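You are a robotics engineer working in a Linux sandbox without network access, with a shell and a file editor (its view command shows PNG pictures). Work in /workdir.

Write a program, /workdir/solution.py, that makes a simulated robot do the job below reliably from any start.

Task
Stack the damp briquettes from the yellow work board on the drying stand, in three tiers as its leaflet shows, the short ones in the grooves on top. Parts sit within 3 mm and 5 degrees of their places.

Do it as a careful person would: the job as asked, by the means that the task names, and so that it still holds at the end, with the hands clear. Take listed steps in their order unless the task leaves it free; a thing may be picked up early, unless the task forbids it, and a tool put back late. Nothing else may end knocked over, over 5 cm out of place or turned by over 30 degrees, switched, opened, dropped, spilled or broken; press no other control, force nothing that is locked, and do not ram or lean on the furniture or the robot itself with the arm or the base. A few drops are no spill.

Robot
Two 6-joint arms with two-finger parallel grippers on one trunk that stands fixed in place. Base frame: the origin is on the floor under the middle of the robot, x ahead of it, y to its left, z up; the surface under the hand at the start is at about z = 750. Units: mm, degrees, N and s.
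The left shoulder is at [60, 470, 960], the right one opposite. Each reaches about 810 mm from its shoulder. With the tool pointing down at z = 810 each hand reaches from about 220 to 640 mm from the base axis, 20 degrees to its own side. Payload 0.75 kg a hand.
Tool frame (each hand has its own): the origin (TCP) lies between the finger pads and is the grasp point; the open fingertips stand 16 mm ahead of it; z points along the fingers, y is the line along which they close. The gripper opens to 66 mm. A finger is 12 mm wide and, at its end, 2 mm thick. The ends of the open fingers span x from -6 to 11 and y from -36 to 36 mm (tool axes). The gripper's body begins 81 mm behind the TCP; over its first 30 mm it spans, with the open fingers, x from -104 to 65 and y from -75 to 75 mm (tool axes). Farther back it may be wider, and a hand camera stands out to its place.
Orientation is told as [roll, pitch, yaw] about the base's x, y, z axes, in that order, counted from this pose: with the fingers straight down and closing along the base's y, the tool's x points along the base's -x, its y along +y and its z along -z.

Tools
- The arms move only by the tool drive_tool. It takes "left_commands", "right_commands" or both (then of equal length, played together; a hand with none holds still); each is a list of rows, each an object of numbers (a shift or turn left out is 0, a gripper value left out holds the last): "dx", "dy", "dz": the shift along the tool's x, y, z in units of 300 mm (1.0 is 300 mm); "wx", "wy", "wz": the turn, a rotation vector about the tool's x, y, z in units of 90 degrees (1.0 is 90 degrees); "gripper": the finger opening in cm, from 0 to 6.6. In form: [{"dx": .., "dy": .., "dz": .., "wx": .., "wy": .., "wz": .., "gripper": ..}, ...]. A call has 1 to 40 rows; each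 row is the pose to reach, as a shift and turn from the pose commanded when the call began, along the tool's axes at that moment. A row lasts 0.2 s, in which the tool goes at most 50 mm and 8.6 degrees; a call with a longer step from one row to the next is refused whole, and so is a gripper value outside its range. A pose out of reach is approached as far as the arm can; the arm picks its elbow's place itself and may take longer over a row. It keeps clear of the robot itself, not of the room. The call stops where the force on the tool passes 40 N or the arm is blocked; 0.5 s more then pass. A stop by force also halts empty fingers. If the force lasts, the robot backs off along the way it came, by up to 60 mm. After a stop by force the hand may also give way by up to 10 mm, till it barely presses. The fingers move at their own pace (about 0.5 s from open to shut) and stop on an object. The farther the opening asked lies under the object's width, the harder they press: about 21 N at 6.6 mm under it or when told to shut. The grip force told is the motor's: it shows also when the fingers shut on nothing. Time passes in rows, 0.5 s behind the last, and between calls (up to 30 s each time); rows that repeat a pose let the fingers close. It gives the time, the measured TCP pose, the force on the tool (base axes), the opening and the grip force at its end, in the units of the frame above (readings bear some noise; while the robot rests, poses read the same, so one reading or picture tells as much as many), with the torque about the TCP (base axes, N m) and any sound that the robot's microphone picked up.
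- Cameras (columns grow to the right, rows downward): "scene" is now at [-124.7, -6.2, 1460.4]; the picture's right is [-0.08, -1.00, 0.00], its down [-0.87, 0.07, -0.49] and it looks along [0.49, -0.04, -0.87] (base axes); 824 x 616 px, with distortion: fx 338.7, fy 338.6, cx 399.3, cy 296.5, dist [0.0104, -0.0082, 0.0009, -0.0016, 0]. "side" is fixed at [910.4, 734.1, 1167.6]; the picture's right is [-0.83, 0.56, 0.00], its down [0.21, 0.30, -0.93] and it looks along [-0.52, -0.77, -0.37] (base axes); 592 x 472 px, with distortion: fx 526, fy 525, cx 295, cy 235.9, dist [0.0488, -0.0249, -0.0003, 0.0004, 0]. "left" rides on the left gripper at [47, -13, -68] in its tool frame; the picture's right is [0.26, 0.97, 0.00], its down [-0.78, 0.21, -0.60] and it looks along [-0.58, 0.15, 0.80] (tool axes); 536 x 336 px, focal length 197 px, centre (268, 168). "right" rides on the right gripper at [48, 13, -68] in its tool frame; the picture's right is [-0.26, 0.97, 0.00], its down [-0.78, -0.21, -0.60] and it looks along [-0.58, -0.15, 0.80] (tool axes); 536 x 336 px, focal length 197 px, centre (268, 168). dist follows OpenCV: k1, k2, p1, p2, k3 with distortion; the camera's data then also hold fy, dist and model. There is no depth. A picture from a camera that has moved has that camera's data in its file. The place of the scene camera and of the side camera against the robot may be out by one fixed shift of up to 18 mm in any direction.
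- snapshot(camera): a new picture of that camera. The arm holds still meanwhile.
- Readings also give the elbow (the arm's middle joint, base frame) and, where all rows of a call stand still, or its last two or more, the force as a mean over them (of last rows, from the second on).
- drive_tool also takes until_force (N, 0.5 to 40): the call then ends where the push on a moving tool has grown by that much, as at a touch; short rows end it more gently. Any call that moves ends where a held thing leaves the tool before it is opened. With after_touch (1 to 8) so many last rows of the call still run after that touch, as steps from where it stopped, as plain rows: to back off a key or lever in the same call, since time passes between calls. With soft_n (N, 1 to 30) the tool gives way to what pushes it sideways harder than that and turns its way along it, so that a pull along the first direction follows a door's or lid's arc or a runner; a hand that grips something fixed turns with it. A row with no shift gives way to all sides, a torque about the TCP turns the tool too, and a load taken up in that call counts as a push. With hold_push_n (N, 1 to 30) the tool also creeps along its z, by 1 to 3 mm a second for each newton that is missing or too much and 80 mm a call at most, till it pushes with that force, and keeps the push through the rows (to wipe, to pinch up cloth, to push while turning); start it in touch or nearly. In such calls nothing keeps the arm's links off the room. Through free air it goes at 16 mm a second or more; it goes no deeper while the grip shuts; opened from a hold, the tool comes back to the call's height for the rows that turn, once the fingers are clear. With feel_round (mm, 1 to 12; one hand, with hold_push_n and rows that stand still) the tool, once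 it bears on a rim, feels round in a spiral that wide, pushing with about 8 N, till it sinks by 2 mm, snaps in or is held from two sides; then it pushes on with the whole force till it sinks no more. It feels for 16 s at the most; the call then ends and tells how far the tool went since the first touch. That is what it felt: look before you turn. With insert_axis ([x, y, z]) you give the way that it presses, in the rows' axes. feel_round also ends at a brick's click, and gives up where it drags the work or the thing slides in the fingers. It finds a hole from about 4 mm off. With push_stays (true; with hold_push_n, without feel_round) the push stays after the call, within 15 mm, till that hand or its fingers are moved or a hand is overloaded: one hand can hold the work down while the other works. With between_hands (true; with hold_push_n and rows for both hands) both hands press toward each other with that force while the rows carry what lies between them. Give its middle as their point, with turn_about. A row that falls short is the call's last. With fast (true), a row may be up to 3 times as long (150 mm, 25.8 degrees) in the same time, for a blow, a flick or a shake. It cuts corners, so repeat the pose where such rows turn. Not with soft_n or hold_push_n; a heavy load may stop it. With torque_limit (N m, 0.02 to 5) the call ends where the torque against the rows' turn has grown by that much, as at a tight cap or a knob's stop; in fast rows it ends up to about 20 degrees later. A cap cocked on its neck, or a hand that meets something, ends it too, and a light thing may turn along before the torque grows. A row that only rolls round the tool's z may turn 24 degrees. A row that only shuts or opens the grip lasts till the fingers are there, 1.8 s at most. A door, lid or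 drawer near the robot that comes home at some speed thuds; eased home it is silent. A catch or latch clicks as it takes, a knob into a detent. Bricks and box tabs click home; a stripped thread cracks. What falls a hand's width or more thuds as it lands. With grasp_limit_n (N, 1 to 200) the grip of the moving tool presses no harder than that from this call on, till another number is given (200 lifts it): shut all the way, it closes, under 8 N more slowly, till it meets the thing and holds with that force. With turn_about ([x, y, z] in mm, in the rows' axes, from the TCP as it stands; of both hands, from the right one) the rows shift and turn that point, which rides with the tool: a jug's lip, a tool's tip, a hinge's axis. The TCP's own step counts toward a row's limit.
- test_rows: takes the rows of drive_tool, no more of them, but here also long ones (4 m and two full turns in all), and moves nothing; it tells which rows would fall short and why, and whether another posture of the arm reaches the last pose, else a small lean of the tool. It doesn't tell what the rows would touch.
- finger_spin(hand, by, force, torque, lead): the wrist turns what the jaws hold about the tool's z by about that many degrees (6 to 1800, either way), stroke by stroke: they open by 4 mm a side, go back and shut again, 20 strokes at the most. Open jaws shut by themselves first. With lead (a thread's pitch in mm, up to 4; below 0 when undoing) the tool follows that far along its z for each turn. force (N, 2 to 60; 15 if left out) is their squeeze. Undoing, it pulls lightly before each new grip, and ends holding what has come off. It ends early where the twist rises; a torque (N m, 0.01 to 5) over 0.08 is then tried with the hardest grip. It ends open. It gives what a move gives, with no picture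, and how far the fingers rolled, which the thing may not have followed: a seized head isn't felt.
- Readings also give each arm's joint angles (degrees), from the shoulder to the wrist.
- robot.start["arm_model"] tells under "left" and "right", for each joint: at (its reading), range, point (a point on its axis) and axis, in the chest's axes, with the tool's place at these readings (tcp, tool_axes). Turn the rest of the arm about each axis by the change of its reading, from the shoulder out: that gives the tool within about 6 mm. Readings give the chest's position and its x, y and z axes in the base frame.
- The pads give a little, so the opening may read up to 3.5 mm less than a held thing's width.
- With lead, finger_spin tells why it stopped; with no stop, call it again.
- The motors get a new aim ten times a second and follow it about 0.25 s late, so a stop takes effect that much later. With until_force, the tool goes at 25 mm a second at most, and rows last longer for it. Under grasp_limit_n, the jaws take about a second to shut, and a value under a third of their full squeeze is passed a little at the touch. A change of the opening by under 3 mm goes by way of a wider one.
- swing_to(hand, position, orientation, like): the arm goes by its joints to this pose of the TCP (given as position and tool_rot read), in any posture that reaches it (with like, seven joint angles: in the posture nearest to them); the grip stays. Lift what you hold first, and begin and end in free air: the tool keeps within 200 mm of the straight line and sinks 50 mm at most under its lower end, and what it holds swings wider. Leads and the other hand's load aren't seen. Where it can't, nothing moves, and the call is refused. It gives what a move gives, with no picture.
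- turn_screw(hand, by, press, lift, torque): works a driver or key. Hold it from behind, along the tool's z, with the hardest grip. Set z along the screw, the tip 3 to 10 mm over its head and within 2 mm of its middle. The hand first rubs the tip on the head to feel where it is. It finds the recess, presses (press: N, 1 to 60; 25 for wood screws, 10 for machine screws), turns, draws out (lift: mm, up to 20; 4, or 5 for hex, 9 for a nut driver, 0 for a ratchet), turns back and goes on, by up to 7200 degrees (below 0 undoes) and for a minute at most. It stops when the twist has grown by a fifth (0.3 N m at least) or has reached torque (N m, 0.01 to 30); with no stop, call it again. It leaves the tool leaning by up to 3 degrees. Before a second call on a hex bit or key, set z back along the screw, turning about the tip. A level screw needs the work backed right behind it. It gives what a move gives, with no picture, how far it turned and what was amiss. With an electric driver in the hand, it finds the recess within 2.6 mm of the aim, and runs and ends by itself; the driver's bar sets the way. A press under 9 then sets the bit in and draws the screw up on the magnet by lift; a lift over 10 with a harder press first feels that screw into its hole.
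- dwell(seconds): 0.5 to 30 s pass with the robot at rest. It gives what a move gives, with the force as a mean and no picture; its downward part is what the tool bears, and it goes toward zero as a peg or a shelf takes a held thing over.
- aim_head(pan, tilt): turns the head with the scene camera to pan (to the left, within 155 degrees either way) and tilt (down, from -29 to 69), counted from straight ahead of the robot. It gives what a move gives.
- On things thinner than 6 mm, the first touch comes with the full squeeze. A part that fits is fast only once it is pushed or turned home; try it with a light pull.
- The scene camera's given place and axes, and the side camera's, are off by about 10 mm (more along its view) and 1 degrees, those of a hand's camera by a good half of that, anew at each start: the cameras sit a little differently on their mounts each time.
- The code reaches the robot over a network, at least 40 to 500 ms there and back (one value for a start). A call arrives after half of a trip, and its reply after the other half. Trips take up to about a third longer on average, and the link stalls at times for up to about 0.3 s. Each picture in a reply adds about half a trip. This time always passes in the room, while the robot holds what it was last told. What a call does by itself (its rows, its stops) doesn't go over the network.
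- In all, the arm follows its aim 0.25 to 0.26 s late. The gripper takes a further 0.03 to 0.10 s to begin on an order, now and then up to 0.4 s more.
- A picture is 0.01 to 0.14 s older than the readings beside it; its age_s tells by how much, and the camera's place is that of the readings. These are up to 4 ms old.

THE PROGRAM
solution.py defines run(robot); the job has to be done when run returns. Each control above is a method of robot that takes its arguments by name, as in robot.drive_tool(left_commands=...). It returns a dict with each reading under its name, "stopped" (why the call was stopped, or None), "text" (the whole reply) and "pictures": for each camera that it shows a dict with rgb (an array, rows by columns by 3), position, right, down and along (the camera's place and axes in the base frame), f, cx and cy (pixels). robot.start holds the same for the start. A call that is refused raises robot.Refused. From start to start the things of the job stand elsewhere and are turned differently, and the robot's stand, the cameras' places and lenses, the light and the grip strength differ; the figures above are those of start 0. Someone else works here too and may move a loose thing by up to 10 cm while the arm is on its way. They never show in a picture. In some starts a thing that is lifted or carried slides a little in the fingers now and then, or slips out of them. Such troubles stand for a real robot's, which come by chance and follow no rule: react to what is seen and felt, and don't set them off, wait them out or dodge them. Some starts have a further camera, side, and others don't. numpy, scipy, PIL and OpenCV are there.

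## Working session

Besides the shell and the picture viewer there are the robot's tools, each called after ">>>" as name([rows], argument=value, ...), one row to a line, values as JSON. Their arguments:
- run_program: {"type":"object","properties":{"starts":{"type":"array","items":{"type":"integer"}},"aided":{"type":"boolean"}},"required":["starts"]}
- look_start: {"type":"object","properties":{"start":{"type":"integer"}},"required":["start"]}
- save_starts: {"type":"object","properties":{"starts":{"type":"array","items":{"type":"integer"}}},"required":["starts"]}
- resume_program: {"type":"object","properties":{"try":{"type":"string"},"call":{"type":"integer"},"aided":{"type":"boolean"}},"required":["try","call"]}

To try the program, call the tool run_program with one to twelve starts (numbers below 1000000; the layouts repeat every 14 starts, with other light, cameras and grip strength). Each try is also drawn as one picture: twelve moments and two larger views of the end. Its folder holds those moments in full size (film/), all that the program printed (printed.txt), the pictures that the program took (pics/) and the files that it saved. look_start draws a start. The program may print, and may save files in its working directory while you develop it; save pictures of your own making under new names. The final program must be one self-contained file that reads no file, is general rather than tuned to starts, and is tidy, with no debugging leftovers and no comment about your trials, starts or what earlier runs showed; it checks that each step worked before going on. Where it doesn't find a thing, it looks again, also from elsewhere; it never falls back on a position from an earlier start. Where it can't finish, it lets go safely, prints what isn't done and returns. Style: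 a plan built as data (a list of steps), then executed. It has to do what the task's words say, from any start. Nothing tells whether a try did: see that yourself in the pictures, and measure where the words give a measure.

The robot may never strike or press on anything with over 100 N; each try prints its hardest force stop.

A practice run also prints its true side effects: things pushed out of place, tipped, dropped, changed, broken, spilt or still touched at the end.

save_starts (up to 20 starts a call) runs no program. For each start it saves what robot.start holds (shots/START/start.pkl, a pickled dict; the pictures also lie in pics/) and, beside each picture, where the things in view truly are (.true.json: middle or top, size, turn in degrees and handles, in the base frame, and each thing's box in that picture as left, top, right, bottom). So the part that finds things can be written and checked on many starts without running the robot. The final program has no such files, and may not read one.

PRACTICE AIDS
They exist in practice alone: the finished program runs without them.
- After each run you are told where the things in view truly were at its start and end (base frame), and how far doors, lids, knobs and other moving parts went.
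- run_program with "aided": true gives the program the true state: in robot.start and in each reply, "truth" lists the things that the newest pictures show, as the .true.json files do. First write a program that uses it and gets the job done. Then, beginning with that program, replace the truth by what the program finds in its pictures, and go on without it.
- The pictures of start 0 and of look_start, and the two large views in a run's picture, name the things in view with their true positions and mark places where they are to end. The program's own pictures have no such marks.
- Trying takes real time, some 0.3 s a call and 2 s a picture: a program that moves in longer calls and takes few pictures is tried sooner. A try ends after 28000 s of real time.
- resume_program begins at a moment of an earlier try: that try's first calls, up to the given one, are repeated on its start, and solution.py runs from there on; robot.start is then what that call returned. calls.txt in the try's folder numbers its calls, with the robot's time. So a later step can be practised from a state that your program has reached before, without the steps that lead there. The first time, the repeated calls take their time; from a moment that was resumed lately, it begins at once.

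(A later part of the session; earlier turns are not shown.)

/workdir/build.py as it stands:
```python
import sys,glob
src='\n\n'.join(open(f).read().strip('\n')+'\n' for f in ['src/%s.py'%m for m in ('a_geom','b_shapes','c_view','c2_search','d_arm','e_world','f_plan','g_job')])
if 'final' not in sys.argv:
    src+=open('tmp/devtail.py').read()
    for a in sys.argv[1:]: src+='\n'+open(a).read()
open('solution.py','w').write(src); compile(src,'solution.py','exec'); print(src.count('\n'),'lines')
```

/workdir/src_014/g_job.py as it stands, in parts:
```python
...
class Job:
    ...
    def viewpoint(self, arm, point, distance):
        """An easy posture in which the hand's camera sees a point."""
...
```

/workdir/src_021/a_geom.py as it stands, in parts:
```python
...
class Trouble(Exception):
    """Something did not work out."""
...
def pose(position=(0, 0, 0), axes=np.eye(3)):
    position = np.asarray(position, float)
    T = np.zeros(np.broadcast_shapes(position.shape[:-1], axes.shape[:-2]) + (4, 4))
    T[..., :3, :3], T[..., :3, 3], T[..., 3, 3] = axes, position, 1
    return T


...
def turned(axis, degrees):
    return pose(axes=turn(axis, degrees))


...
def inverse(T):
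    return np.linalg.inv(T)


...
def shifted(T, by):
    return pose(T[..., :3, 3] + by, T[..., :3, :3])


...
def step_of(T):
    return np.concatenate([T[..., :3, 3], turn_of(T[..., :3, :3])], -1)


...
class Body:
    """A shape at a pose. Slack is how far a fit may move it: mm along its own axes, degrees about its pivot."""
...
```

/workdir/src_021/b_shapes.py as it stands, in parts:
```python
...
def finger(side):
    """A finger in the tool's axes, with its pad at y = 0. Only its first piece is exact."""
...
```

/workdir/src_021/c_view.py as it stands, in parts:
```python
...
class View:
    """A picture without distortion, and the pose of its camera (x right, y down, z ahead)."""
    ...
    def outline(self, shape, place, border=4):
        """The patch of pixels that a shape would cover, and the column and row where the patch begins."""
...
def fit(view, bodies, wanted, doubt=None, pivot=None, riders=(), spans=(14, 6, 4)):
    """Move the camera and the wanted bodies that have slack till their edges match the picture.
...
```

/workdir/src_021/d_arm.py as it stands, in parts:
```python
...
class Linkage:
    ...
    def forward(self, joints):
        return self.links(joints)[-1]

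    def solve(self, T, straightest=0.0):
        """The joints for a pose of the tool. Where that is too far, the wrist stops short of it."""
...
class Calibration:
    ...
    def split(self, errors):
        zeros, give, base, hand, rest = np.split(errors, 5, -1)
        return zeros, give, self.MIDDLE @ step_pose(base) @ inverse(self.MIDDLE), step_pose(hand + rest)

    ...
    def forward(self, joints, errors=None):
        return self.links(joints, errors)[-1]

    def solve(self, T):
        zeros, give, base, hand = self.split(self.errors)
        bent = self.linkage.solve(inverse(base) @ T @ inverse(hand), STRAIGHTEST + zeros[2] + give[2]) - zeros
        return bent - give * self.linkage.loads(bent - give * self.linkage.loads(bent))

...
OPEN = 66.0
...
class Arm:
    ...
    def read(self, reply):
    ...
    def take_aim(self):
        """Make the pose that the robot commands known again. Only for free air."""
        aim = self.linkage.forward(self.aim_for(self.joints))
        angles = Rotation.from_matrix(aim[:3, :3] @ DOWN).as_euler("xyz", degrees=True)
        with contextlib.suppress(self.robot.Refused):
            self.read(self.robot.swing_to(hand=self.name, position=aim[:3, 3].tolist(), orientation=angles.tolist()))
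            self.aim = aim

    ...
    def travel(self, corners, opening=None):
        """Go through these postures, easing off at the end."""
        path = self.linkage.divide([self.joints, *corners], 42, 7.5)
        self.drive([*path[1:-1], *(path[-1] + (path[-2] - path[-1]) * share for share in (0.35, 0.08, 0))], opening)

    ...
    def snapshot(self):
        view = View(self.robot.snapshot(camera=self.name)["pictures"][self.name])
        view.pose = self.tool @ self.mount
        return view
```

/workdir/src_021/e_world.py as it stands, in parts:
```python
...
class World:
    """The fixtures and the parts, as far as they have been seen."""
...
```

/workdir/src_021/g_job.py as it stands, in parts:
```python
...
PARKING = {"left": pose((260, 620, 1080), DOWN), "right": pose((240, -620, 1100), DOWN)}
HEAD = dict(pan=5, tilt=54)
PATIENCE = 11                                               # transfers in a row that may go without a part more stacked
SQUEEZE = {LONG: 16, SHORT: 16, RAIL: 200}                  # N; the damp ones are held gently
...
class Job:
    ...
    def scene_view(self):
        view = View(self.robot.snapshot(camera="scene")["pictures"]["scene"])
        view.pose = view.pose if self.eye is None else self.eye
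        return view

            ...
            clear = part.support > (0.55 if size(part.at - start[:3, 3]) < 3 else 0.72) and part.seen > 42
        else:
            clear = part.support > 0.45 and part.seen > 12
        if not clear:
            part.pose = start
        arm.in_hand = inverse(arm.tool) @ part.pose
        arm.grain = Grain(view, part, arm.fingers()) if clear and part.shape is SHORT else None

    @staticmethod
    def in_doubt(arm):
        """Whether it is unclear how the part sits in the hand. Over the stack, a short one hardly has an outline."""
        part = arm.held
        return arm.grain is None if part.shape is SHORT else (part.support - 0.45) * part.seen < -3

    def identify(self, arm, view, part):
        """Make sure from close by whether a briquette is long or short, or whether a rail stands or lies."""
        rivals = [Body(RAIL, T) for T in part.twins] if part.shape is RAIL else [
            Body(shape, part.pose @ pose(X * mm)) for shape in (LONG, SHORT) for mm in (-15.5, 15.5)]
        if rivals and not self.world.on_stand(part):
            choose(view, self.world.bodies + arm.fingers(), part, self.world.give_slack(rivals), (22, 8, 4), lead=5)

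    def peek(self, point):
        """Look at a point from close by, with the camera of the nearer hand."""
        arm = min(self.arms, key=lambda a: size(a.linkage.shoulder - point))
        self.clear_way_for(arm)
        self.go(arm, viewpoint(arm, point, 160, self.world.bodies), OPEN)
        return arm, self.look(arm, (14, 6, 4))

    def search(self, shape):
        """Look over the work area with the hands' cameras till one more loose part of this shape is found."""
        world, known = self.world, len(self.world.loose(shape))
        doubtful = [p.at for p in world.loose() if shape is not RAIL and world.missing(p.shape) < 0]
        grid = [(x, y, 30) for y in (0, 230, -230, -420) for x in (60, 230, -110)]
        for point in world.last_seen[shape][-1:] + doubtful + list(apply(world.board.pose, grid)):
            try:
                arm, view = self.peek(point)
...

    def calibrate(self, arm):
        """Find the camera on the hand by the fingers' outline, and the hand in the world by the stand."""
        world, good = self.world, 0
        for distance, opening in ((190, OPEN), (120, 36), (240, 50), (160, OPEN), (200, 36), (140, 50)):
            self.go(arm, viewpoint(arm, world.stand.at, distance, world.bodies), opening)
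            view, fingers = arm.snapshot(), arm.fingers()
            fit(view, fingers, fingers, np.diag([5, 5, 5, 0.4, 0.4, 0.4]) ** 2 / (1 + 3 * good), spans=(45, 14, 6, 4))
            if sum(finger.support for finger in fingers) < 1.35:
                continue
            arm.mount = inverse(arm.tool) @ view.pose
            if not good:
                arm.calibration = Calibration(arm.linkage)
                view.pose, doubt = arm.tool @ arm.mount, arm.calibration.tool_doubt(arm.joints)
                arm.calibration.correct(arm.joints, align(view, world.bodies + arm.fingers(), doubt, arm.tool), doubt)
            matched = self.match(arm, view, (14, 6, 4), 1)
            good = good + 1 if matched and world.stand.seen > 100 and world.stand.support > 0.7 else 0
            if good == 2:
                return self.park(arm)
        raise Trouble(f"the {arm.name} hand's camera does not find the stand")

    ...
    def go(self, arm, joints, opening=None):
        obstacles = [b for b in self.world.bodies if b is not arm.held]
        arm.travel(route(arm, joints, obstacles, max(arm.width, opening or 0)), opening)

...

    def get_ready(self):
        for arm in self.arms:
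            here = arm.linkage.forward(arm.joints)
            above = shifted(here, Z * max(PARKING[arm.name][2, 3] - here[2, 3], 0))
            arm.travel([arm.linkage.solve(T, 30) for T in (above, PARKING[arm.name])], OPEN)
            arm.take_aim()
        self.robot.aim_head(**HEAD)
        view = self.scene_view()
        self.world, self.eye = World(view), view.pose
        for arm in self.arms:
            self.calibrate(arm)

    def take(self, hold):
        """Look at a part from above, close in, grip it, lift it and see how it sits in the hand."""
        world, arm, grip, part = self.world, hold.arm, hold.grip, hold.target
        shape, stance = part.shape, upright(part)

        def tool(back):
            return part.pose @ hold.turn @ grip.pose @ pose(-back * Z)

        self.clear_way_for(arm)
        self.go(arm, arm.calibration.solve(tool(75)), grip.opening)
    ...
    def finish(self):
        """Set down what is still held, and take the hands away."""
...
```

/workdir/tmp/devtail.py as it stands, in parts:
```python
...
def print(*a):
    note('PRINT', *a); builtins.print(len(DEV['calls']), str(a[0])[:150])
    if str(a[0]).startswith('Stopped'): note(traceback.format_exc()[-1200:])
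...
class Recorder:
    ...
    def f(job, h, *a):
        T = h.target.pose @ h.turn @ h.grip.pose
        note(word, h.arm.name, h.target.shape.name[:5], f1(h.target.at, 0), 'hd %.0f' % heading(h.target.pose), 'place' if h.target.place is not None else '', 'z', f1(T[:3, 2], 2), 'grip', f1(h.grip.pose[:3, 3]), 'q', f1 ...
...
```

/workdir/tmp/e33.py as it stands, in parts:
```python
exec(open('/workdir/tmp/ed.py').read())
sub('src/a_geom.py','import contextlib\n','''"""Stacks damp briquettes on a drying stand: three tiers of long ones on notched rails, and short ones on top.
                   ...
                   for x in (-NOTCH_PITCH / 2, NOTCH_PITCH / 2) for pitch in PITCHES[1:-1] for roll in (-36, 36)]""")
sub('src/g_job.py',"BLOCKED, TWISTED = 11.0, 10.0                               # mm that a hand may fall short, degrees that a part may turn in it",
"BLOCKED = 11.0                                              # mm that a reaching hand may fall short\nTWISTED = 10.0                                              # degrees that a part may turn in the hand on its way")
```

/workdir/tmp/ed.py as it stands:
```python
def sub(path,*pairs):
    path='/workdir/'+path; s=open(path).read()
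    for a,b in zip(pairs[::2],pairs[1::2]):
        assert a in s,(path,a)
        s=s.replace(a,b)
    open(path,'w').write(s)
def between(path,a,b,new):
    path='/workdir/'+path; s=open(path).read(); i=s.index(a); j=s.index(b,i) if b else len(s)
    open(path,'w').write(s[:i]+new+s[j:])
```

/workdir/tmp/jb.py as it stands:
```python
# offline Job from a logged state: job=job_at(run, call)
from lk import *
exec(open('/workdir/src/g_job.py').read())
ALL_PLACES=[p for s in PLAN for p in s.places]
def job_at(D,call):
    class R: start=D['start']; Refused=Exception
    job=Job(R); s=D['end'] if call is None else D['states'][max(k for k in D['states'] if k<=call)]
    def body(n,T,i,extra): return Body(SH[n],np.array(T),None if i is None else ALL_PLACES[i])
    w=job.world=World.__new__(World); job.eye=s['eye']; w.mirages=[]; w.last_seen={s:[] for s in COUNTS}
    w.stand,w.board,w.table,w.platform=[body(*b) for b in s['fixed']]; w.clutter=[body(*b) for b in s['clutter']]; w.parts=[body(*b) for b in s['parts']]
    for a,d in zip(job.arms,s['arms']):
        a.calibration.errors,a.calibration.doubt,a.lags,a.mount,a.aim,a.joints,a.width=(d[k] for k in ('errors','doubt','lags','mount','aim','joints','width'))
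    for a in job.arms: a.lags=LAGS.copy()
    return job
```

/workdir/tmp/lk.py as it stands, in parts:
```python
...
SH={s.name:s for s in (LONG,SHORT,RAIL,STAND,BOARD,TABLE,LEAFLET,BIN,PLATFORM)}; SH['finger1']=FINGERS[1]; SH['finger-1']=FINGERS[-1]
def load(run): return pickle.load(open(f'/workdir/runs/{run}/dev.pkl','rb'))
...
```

```bash
cd /workdir/tmp && cat > t27.py <<'E'
from jb import *
out=pickle.load(open('fingers.pkl','rb'))
def find(o,aheads,sig,spans=(45,14,6,4)):
    p=dict(o['pic']); p['rgb']=cv2.imdecode(np.frombuffer(p['rgb'],np.uint8),cv2.IMREAD_COLOR); v=View(p); finds=[]
    for a in aheads:
        F=[Body(SH[n],T) for n,T in o['F']]; v.pose=o['nominal']@pose(a*Z)
        fit(v,F,F,np.diag(sig)**2,spans=spans); finds.append((sum(f.support for f in F),step_of(inverse(o['nominal'])@v.pose)))
    return max(finds,key=lambda f:f[0])
t=time.time(); R={}
for o in out:
    R.setdefault((o['run'],o['hand']),[]).append((find(o,(0,-12,12,-24,24),[5,5,5,.4,.4,.4]),sum(o['sup']),step_of(inverse(o['nominal'])@o['old'])))
print(time.time()-t)
S=np.array([[r[0][0],r[1]] for v in R.values() for r in v]); print('support pct new',np.percentile(S[:,0],[0,1,5,25,50]).round(2),'old',np.percentile(S[:,1],[0,1,5,25,50]).round(2))
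for k,v in R.items():
    P=np.array([r[0][1][:3] for r in v]); d=np.ptp(P,axis=0); dd=np.abs(P[-1]-v[-1][2][:3])
    if d.max()>2 or dd.max()>1.5 or min(r[0][0] for r in v)<1.5: print(k,[('%.2f'%r[0][0],r[0][1][:3].round(1).tolist()) for r in v],'old',v[-1][2][:3].round(1),'%.2f'%v[-1][1])
E
OMP_NUM_THREADS=1 timeout 570 python3 t27.py
```

```text
49.09135985374451
support pct new [1.3  1.38 1.5  1.65 1.73] old [0.82 1.12 1.44 1.61 1.7 ]
('011_start28', 'left') [('1.67', [-4.4, -1.8, -9.1]), ('1.72', [-4.4, -1.4, -10.4])] old [-4.3 -1.9 -8.2] 1.70
('011_start29', 'left') [('1.34', [3.3, -2.4, 6.0]), ('1.61', [3.6, -2.5, 6.9]), ('1.71', [3.6, -2.3, 7.2])] old [ 3.7 -2.4  7.3] 1.66
('011_start31', 'right') [('1.67', [0.8, -8.1, -3.1]), ('1.69', [0.6, -8.7, -0.6])] old [ 0.8 -8.4 -1.8] 1.64
('011_start32', 'right') [('1.50', [-4.9, -4.5, 9.3]), ('1.74', [-4.9, -4.3, 8.7])] old [-4.9 -4.5  9.4] 1.75
('011_start33', 'left') [('1.95', [1.3, 2.7, -14.4]), ('1.77', [1.1, 3.0, -15.8])] old [  1.2   2.5 -13.9] 1.72
('011_start35', 'left') [('1.51', [4.9, -7.2, -16.1]), ('1.30', [5.1, -7.7, -13.1]), ('1.41', [5.0, -7.3, -15.2])] old [  4.9  -7.2 -16. ] 1.46
('011_start35', 'right') [('1.36', [-7.6, -0.3, 9.1]), ('1.73', [-7.6, 0.3, 8.1]), ('1.59', [-7.5, 0.1, 8.3])] old [-7.6  0.1  8.5] 1.58
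('011_start36', 'left') [('1.80', [-0.5, 4.0, -2.8]), ('1.80', [-0.5, 4.7, -4.5])] old [-0.4  4.  -2.5] 1.82
('011_start41', 'right') [('1.54', [4.3, -2.8, -11.5]), ('1.84', [4.1, -3.3, -9.1])] old [  4.2  -3.1 -10.2] 1.78
('014_start43', 'right') [('1.41', [-4.6, -4.0, 6.2]), ('1.73', [-4.6, -3.9, 6.1])] old [-4.6 -3.9  6. ] 1.70
('014_start50', 'left') [('1.81', [2.8, -3.9, -3.0]), ('1.82', [2.9, -3.4, -5.4])] old [ 2.8 -4.  -2.7] 1.68
('014_start50', 'right') [('1.42', [-4.6, 8.0, -7.0]), ('1.91', [-6.5, 5.6, 1.9])] old [-6.5  5.7  1.8] 1.91
('014_start52', 'right') [('1.68', [4.6, 2.1, -9.2]), ('1.86', [4.3, 1.5, -6.9])] old [ 4.4  1.5 -6.9] 1.86
('015_start56', 'right') [('1.48', [2.3, 0.9, 13.8]), ('1.70', [2.4, 1.1, 13.2])] old [ 2.2  0.9 14.2] 1.67
('015_start58', 'right') [('1.47', [-6.2, 3.6, 6.4]), ('1.94', [-6.2, 3.8, 5.9])] old [-6.2  3.6  6.3] 1.92
('015_start59', 'right') [('1.65', [-0.9, 2.6, -1.8]), ('1.75', [-1.0, 3.1, -3.3])] old [-0.9  2.6 -1.4] 1.71
('015_start66', 'left') [('1.78', [1.5, 2.1, -9.4]), ('1.78', [1.6, 2.6, -11.4])] old [ 1.5  2.2 -9.6] 1.74
('015_start67', 'right') [('1.49', [-2.8, -1.1, -1.1]), ('1.68', [-2.8, -1.0, -1.7])] old [-2.8 -1.1 -1.1] 1.60
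('016_start70', 'left') [('1.55', [-1.4, 2.8, -1.8]), ('1.74', [-1.1, 2.1, 0.5])] old [-1.3  2.4 -0.5] 1.72
('016_start74', 'left') [('1.39', [5.4, 1.2, 7.9]), ('1.81', [5.4, 1.0, 8.9])] old [5.3 1.2 8.1] 1.81
('016_start74', 'right') [('1.50', [-3.5, -0.8, 4.4]), ('1.78', [-3.6, -0.9, 4.8])] old [-3.6 -0.8  4.4] 1.74
('016_start75', 'right') [('1.58', [-3.9, -2.3, 0.4]), ('1.80', [-4.1, -1.7, -1.5])] old [-3.9 -2.3  0.6] 1.67
('016_start77', 'right') [('1.36', [-1.1, -7.7, -0.1]), ('1.66', [-1.1, -7.7, 0.2])] old [-1.1 -7.7  0.1] 1.67
('016_start78', 'left') [('1.94', [-3.3, 4.1, -0.6]), ('1.79', [-3.4, 4.6, -2.3])] old [-3.3  3.9 -0.1] 1.70
('016_start79', 'right') [('1.46', [-3.2, -1.9, 10.9]), ('1.85', [-3.2, -2.2, 11.7])] old [-3.2 -2.2 11.9] 1.83
('016_start80', 'right') [('1.71', [-4.2, 2.6, -6.1]), ('1.80', [-4.1, 3.0, -7.5])] old [-4.2  2.4 -5.4] 1.74
('017_start88', 'left') [('1.58', [2.6, 6.5, -5.2]), ('1.83', [2.6, 5.7, -2.4])] old [ 2.6  6.5 -4.8] 1.82
('017_start89', 'left') [('1.50', [3.3, 0.3, 9.3]), ('1.71', [3.3, 0.5, 9.2])] old [3.3 0.4 9.5] 1.69
('017_start89', 'right') [('1.71', [-1.5, -1.5, -0.8]), ('1.88', [-1.5, -1.1, -2.0])] old [-1.5 -1.7 -0.1] 1.84
('017_start90', 'right') [('1.42', [-3.5, -5.6, -3.3]), ('1.81', [-3.5, -5.3, -4.2])] old [-3.5 -5.4 -3.6] 1.74
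('017_start96', 'right') [('1.58', [2.8, 0.8, -10.5]), ('1.86', [2.7, 1.1, -11.1])] old [ 2.8  0.6 -9.4] 1.81
('019_start107', 'left') [('1.77', [-1.6, -2.4, 0.2]), ('1.85', [-1.7, -1.8, -1.7])] old [-1.7 -2.4  0.5] 1.82
('019_start116', 'left') [('1.42', [-4.9, 1.7, -0.9]), ('1.73', [-4.8, 1.1, 0.9])] old [-4.9  1.4 -0.1] 1.74
('019_start135', 'left') [('1.78', [-1.6, -1.5, -2.1]), ('1.83', [-1.5, -2.0, -0.2])] old [-1.6 -1.4 -1.9] 1.82
('019_start144', 'left') [('1.91', [-0.5, -2.0, -10.2]), ('1.53', [-0.4, -2.9, -7.6])] old [-0.5 -2.3 -9.5] 1.45
('019_start158', 'left') [('1.72', [-4.8, -4.3, -9.6]), ('1.57', [-4.4, -5.0, -6.6])] old [-4.8 -4.5 -9.1] 1.53
('020_start102', 'right') [('1.64', [-1.0, -2.1, 8.5]), ('1.71', [-0.9, -1.9, 7.7])] old [-1.2 -2.3  9.3] 1.68
('020_start107', 'left') [('1.76', [-1.7, -2.5, 0.6]), ('1.86', [-1.7, -1.9, -1.6])] old [-1.7 -2.4  0.4] 1.82
('020_start158', 'left') [('1.74', [-4.7, -4.1, -10.2]), ('1.52', [-4.4, -5.0, -6.5])] old [-4.8 -4.5 -9. ] 1.49
('020_start164', 'left') [('1.81', [-9.4, 1.3, 6.6]), ('1.70', [-9.0, 0.8, 8.6])] old [-9.1  1.2  7.4] 1.66
('020_start167', 'left') [('1.86', [-8.8, 2.6, -0.5]), ('1.67', [-8.3, 2.0, 1.8])] old [-8.6  2.4  0.3] 1.66
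('020_start186', 'right') [('1.52', [1.6, -2.5, -4.1]), ('1.80', [1.4, -2.1, -5.1])] old [ 1.4 -2.6 -3.3] 1.78
('022_start208', 'right') [('1.56', [0.7, 3.3, 22.4]), ('1.72', [0.8, 3.1, 22.8]), ('1.55', [0.8, 3.2, 22.6]), ('1.55', [0.5, 3.2, 22.8]), ('1.75', [0.8, 3.3, 22.5]), ('1.86', [0.8, 3.2, 22.5])] old [5.2 7.7 6.1] 0.82
('022_start300', 'right') [('1.75', [3.0, 0.4, -6.2]), ('1.92', [2.8, -0.3, -3.3])] old [ 2.9  0.5 -6.2] 1.86
('022_start302', 'left') [('1.48', [7.9, 3.1, -6.3]), ('1.87', [8.1, 3.3, -7.0])] old [ 8.1  3.  -5.7] 1.80
('022_start303', 'right') [('1.52', [5.3, 2.2, -0.8]), ('1.90', [5.4, 3.0, -3.0])] old [ 5.2  2.3 -1.1] 1.87
('022_start305', 'left') [('1.56', [0.4, -3.7, 6.9]), ('1.65', [0.3, -3.2, 5.2])] old [ 0.4 -3.7  6.8] 1.62
('022_start306', 'left') [('1.58', [1.7, -4.0, 5.8]), ('1.74', [1.6, -3.7, 4.3])] old [ 1.5 -4.1  6.1] 1.71
('022_start307', 'left') [('1.71', [1.8, -2.9, -13.1]), ('1.71', [1.8, -3.5, -10.6])] old [  1.8  -3.2 -11.9] 1.71
```

```bash
cd /workdir && cat > tmp/e34.py <<'E'
exec(open('/workdir/tmp/ed.py').read())
between('src/g_job.py','    def calibrate(self, arm):','            arm.mount = inverse(arm.tool) @ view.pose','''    @staticmethod
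    def sight_fingers(arm, view, known):
        """Place a hand's camera by the fingers' outline. At first it may be far off along its line of sight."""
        fingers, start, finds = arm.fingers(), view.pose, []
        for ahead in (0,) if known else (0, -12, 12, -24, 24):
            view.pose = start @ pose(ahead * Z)
            fit(view, fingers, fingers, np.diag([5, 5, 5, 0.4, 0.4, 0.4]) ** 2 / (1 + 3 * known), spans=(45, 14, 6, 4))
            finds.append((np.mean([finger.support for finger in fingers]), view.pose))
        support, view.pose = max(finds, key=lambda find: find[0])
        return support > 0.675

    def calibrate(self, arm):
        """Find the camera on the hand by the fingers, and the hand in the world by the stand."""
        world, good = self.world, 0
        for distance, opening in ((190, OPEN), (120, 36), (240, 50), (160, OPEN), (200, 36), (140, 50)):
            self.go(arm, viewpoint(arm, world.stand.at, distance, world.bodies), opening)
            view = arm.snapshot()
            if not self.sight_fingers(arm, view, good):
                continue
''')
between('src/g_job.py','    def get_ready(self):','    def take(self, hold):','''    def get_ready(self):
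        """Park the hands, find the work and calibrate the hands. If that fails, look again with the head turned."""
        for arm in self.arms:
            here = arm.linkage.forward(arm.joints)
            above = shifted(here, Z * max(PARKING[arm.name][2, 3] - here[2, 3], 0))
            arm.travel([arm.linkage.solve(T, 30) for T in (above, PARKING[arm.name])], OPEN)
            arm.take_aim()
        for pan, tilt in GAZES:
            try:
                self.robot.aim_head(pan=pan, tilt=tilt)
                view = View(self.robot.snapshot(camera="scene")["pictures"]["scene"])
                self.world, self.eye = World(view), view.pose
                for arm in self.arms:
                    self.calibrate(arm)
                return
            except Trouble as trouble:
                print(trouble)
                self.finish()
        raise Trouble("the work cannot be made out")

''')
sub('src/g_job.py','HEAD = dict(pan=5, tilt=54)\n','GAZES = [(5, 54), (18, 46), (-10, 62)]                      # the head\'s pan and tilt\n',
'''        view.pose = view.pose if self.eye is None else self.eye
''','''        view.pose = self.eye
''')
E
python3 tmp/e34.py && python3 build.py final && sed -n '/def scene_view/,/def look/p' src/g_job.py && grep -n "HEAD" src/*.py tmp/devtail.py tmp/hook_*.py | head
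```

```text
1852 lines
    def scene_view(self):
        view = View(self.robot.snapshot(camera="scene")["pictures"]["scene"])
        view.pose = self.eye
        return view

    def survey(self):
        for arm in self.arms:
            self.park(arm)
        self.world.survey(self.scene_view(), held=[arm.held for arm in self.arms])

    def look(self, arm, spans, view=None):
```

View /workdir/runs/021_start211/film.png

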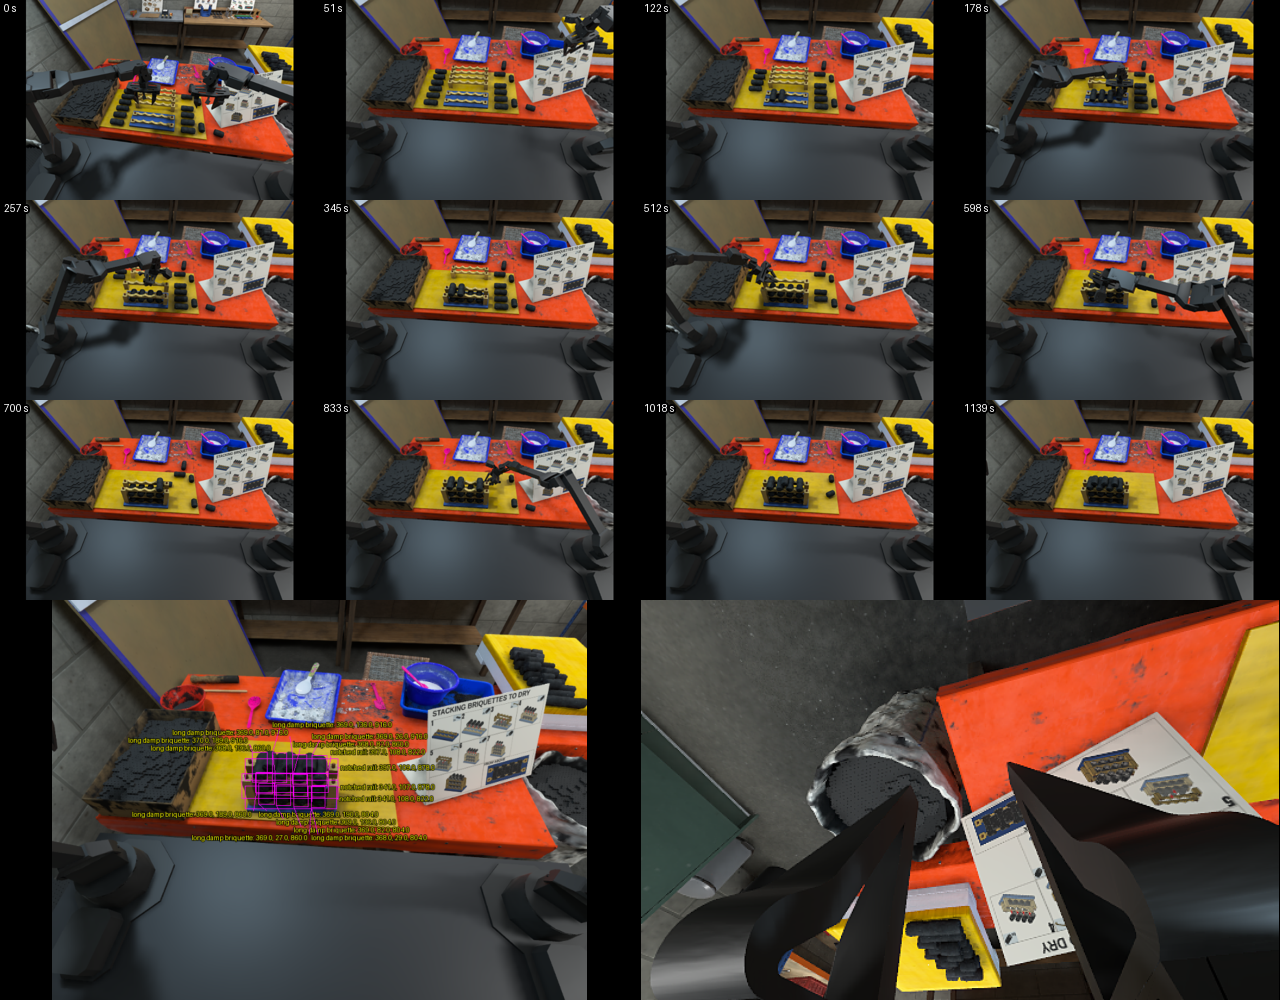

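```bash
cd /workdir && cat > tmp/ends.py <<'E'
# last hand picture of each try of a run, brightened
import sys,glob,cv2,numpy as np
ims=[]
for r in sorted(glob.glob('/workdir/runs/%s_*'%sys.argv[1])):
    fs=sorted((f for f in glob.glob(r+'/pics/*.png') if f.endswith(('left.png','right.png'))),key=lambda f:int(f.split('/')[-1].split('_')[0]))
    im=(255*(cv2.imread(fs[-1])/255)**0.55).astype(np.uint8)
    cv2.putText(im,r.split('start')[1],(5,22),0,0.7,(0,255,255),2); ims.append(im)
while len(ims)%3: ims.append(ims[0]*0)
cv2.imwrite('/workdir/tmp/m1.png',np.vstack([np.hstack(ims[i:i+3]) for i in range(0,len(ims),3)]))
E
python3 tmp/ends.py 021 && ls runs/021_start211/film | head -20
```

```text
00_0s.png
01_51s.png
02_122s.png
03_178s.png
04_257s.png
05_345s.png
06_512s.png
07_598s.png
08_700s.png
09_833s.png
10_1018s.png
11_1139s.png
```

View /workdir/tmp/m1.png

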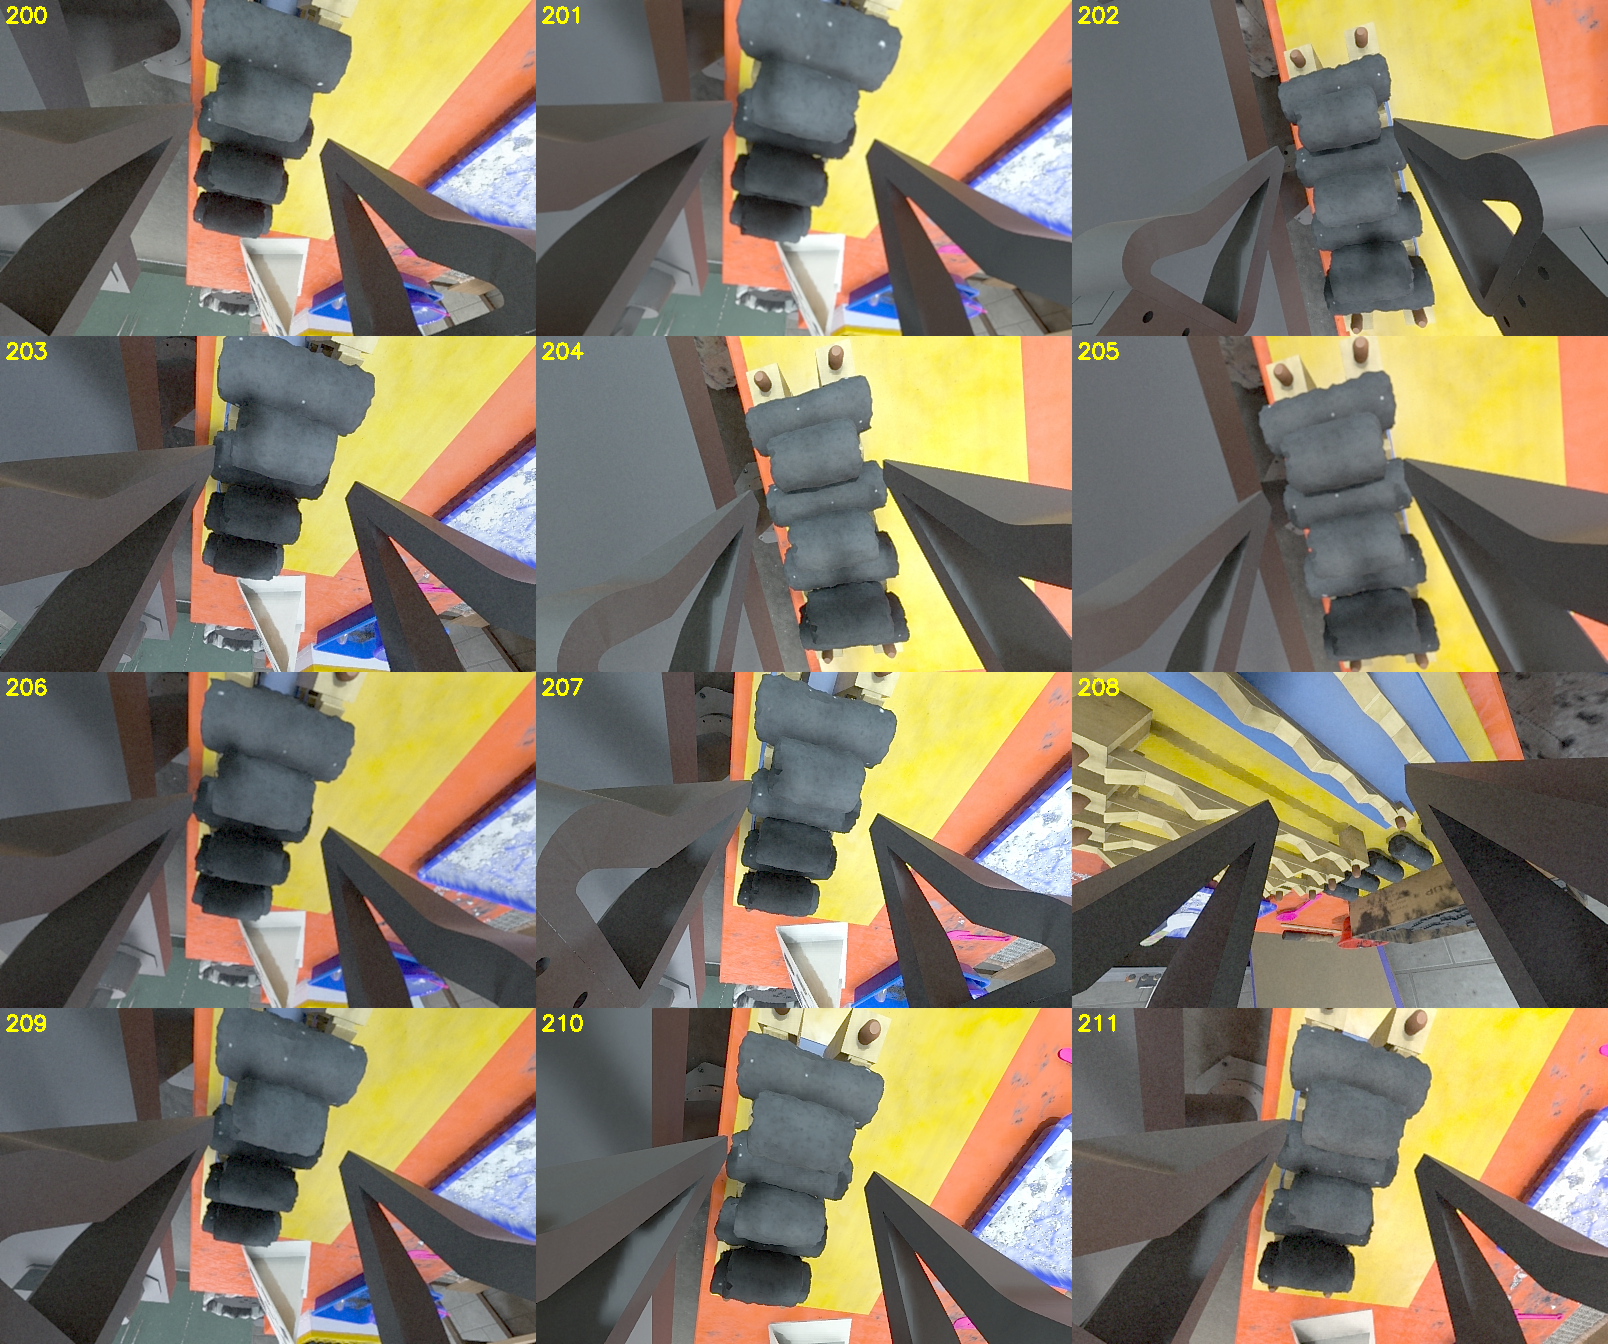

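```bash
cd /workdir && python3 build.py tmp/hook_side.py
```

```text
1968 lines
```

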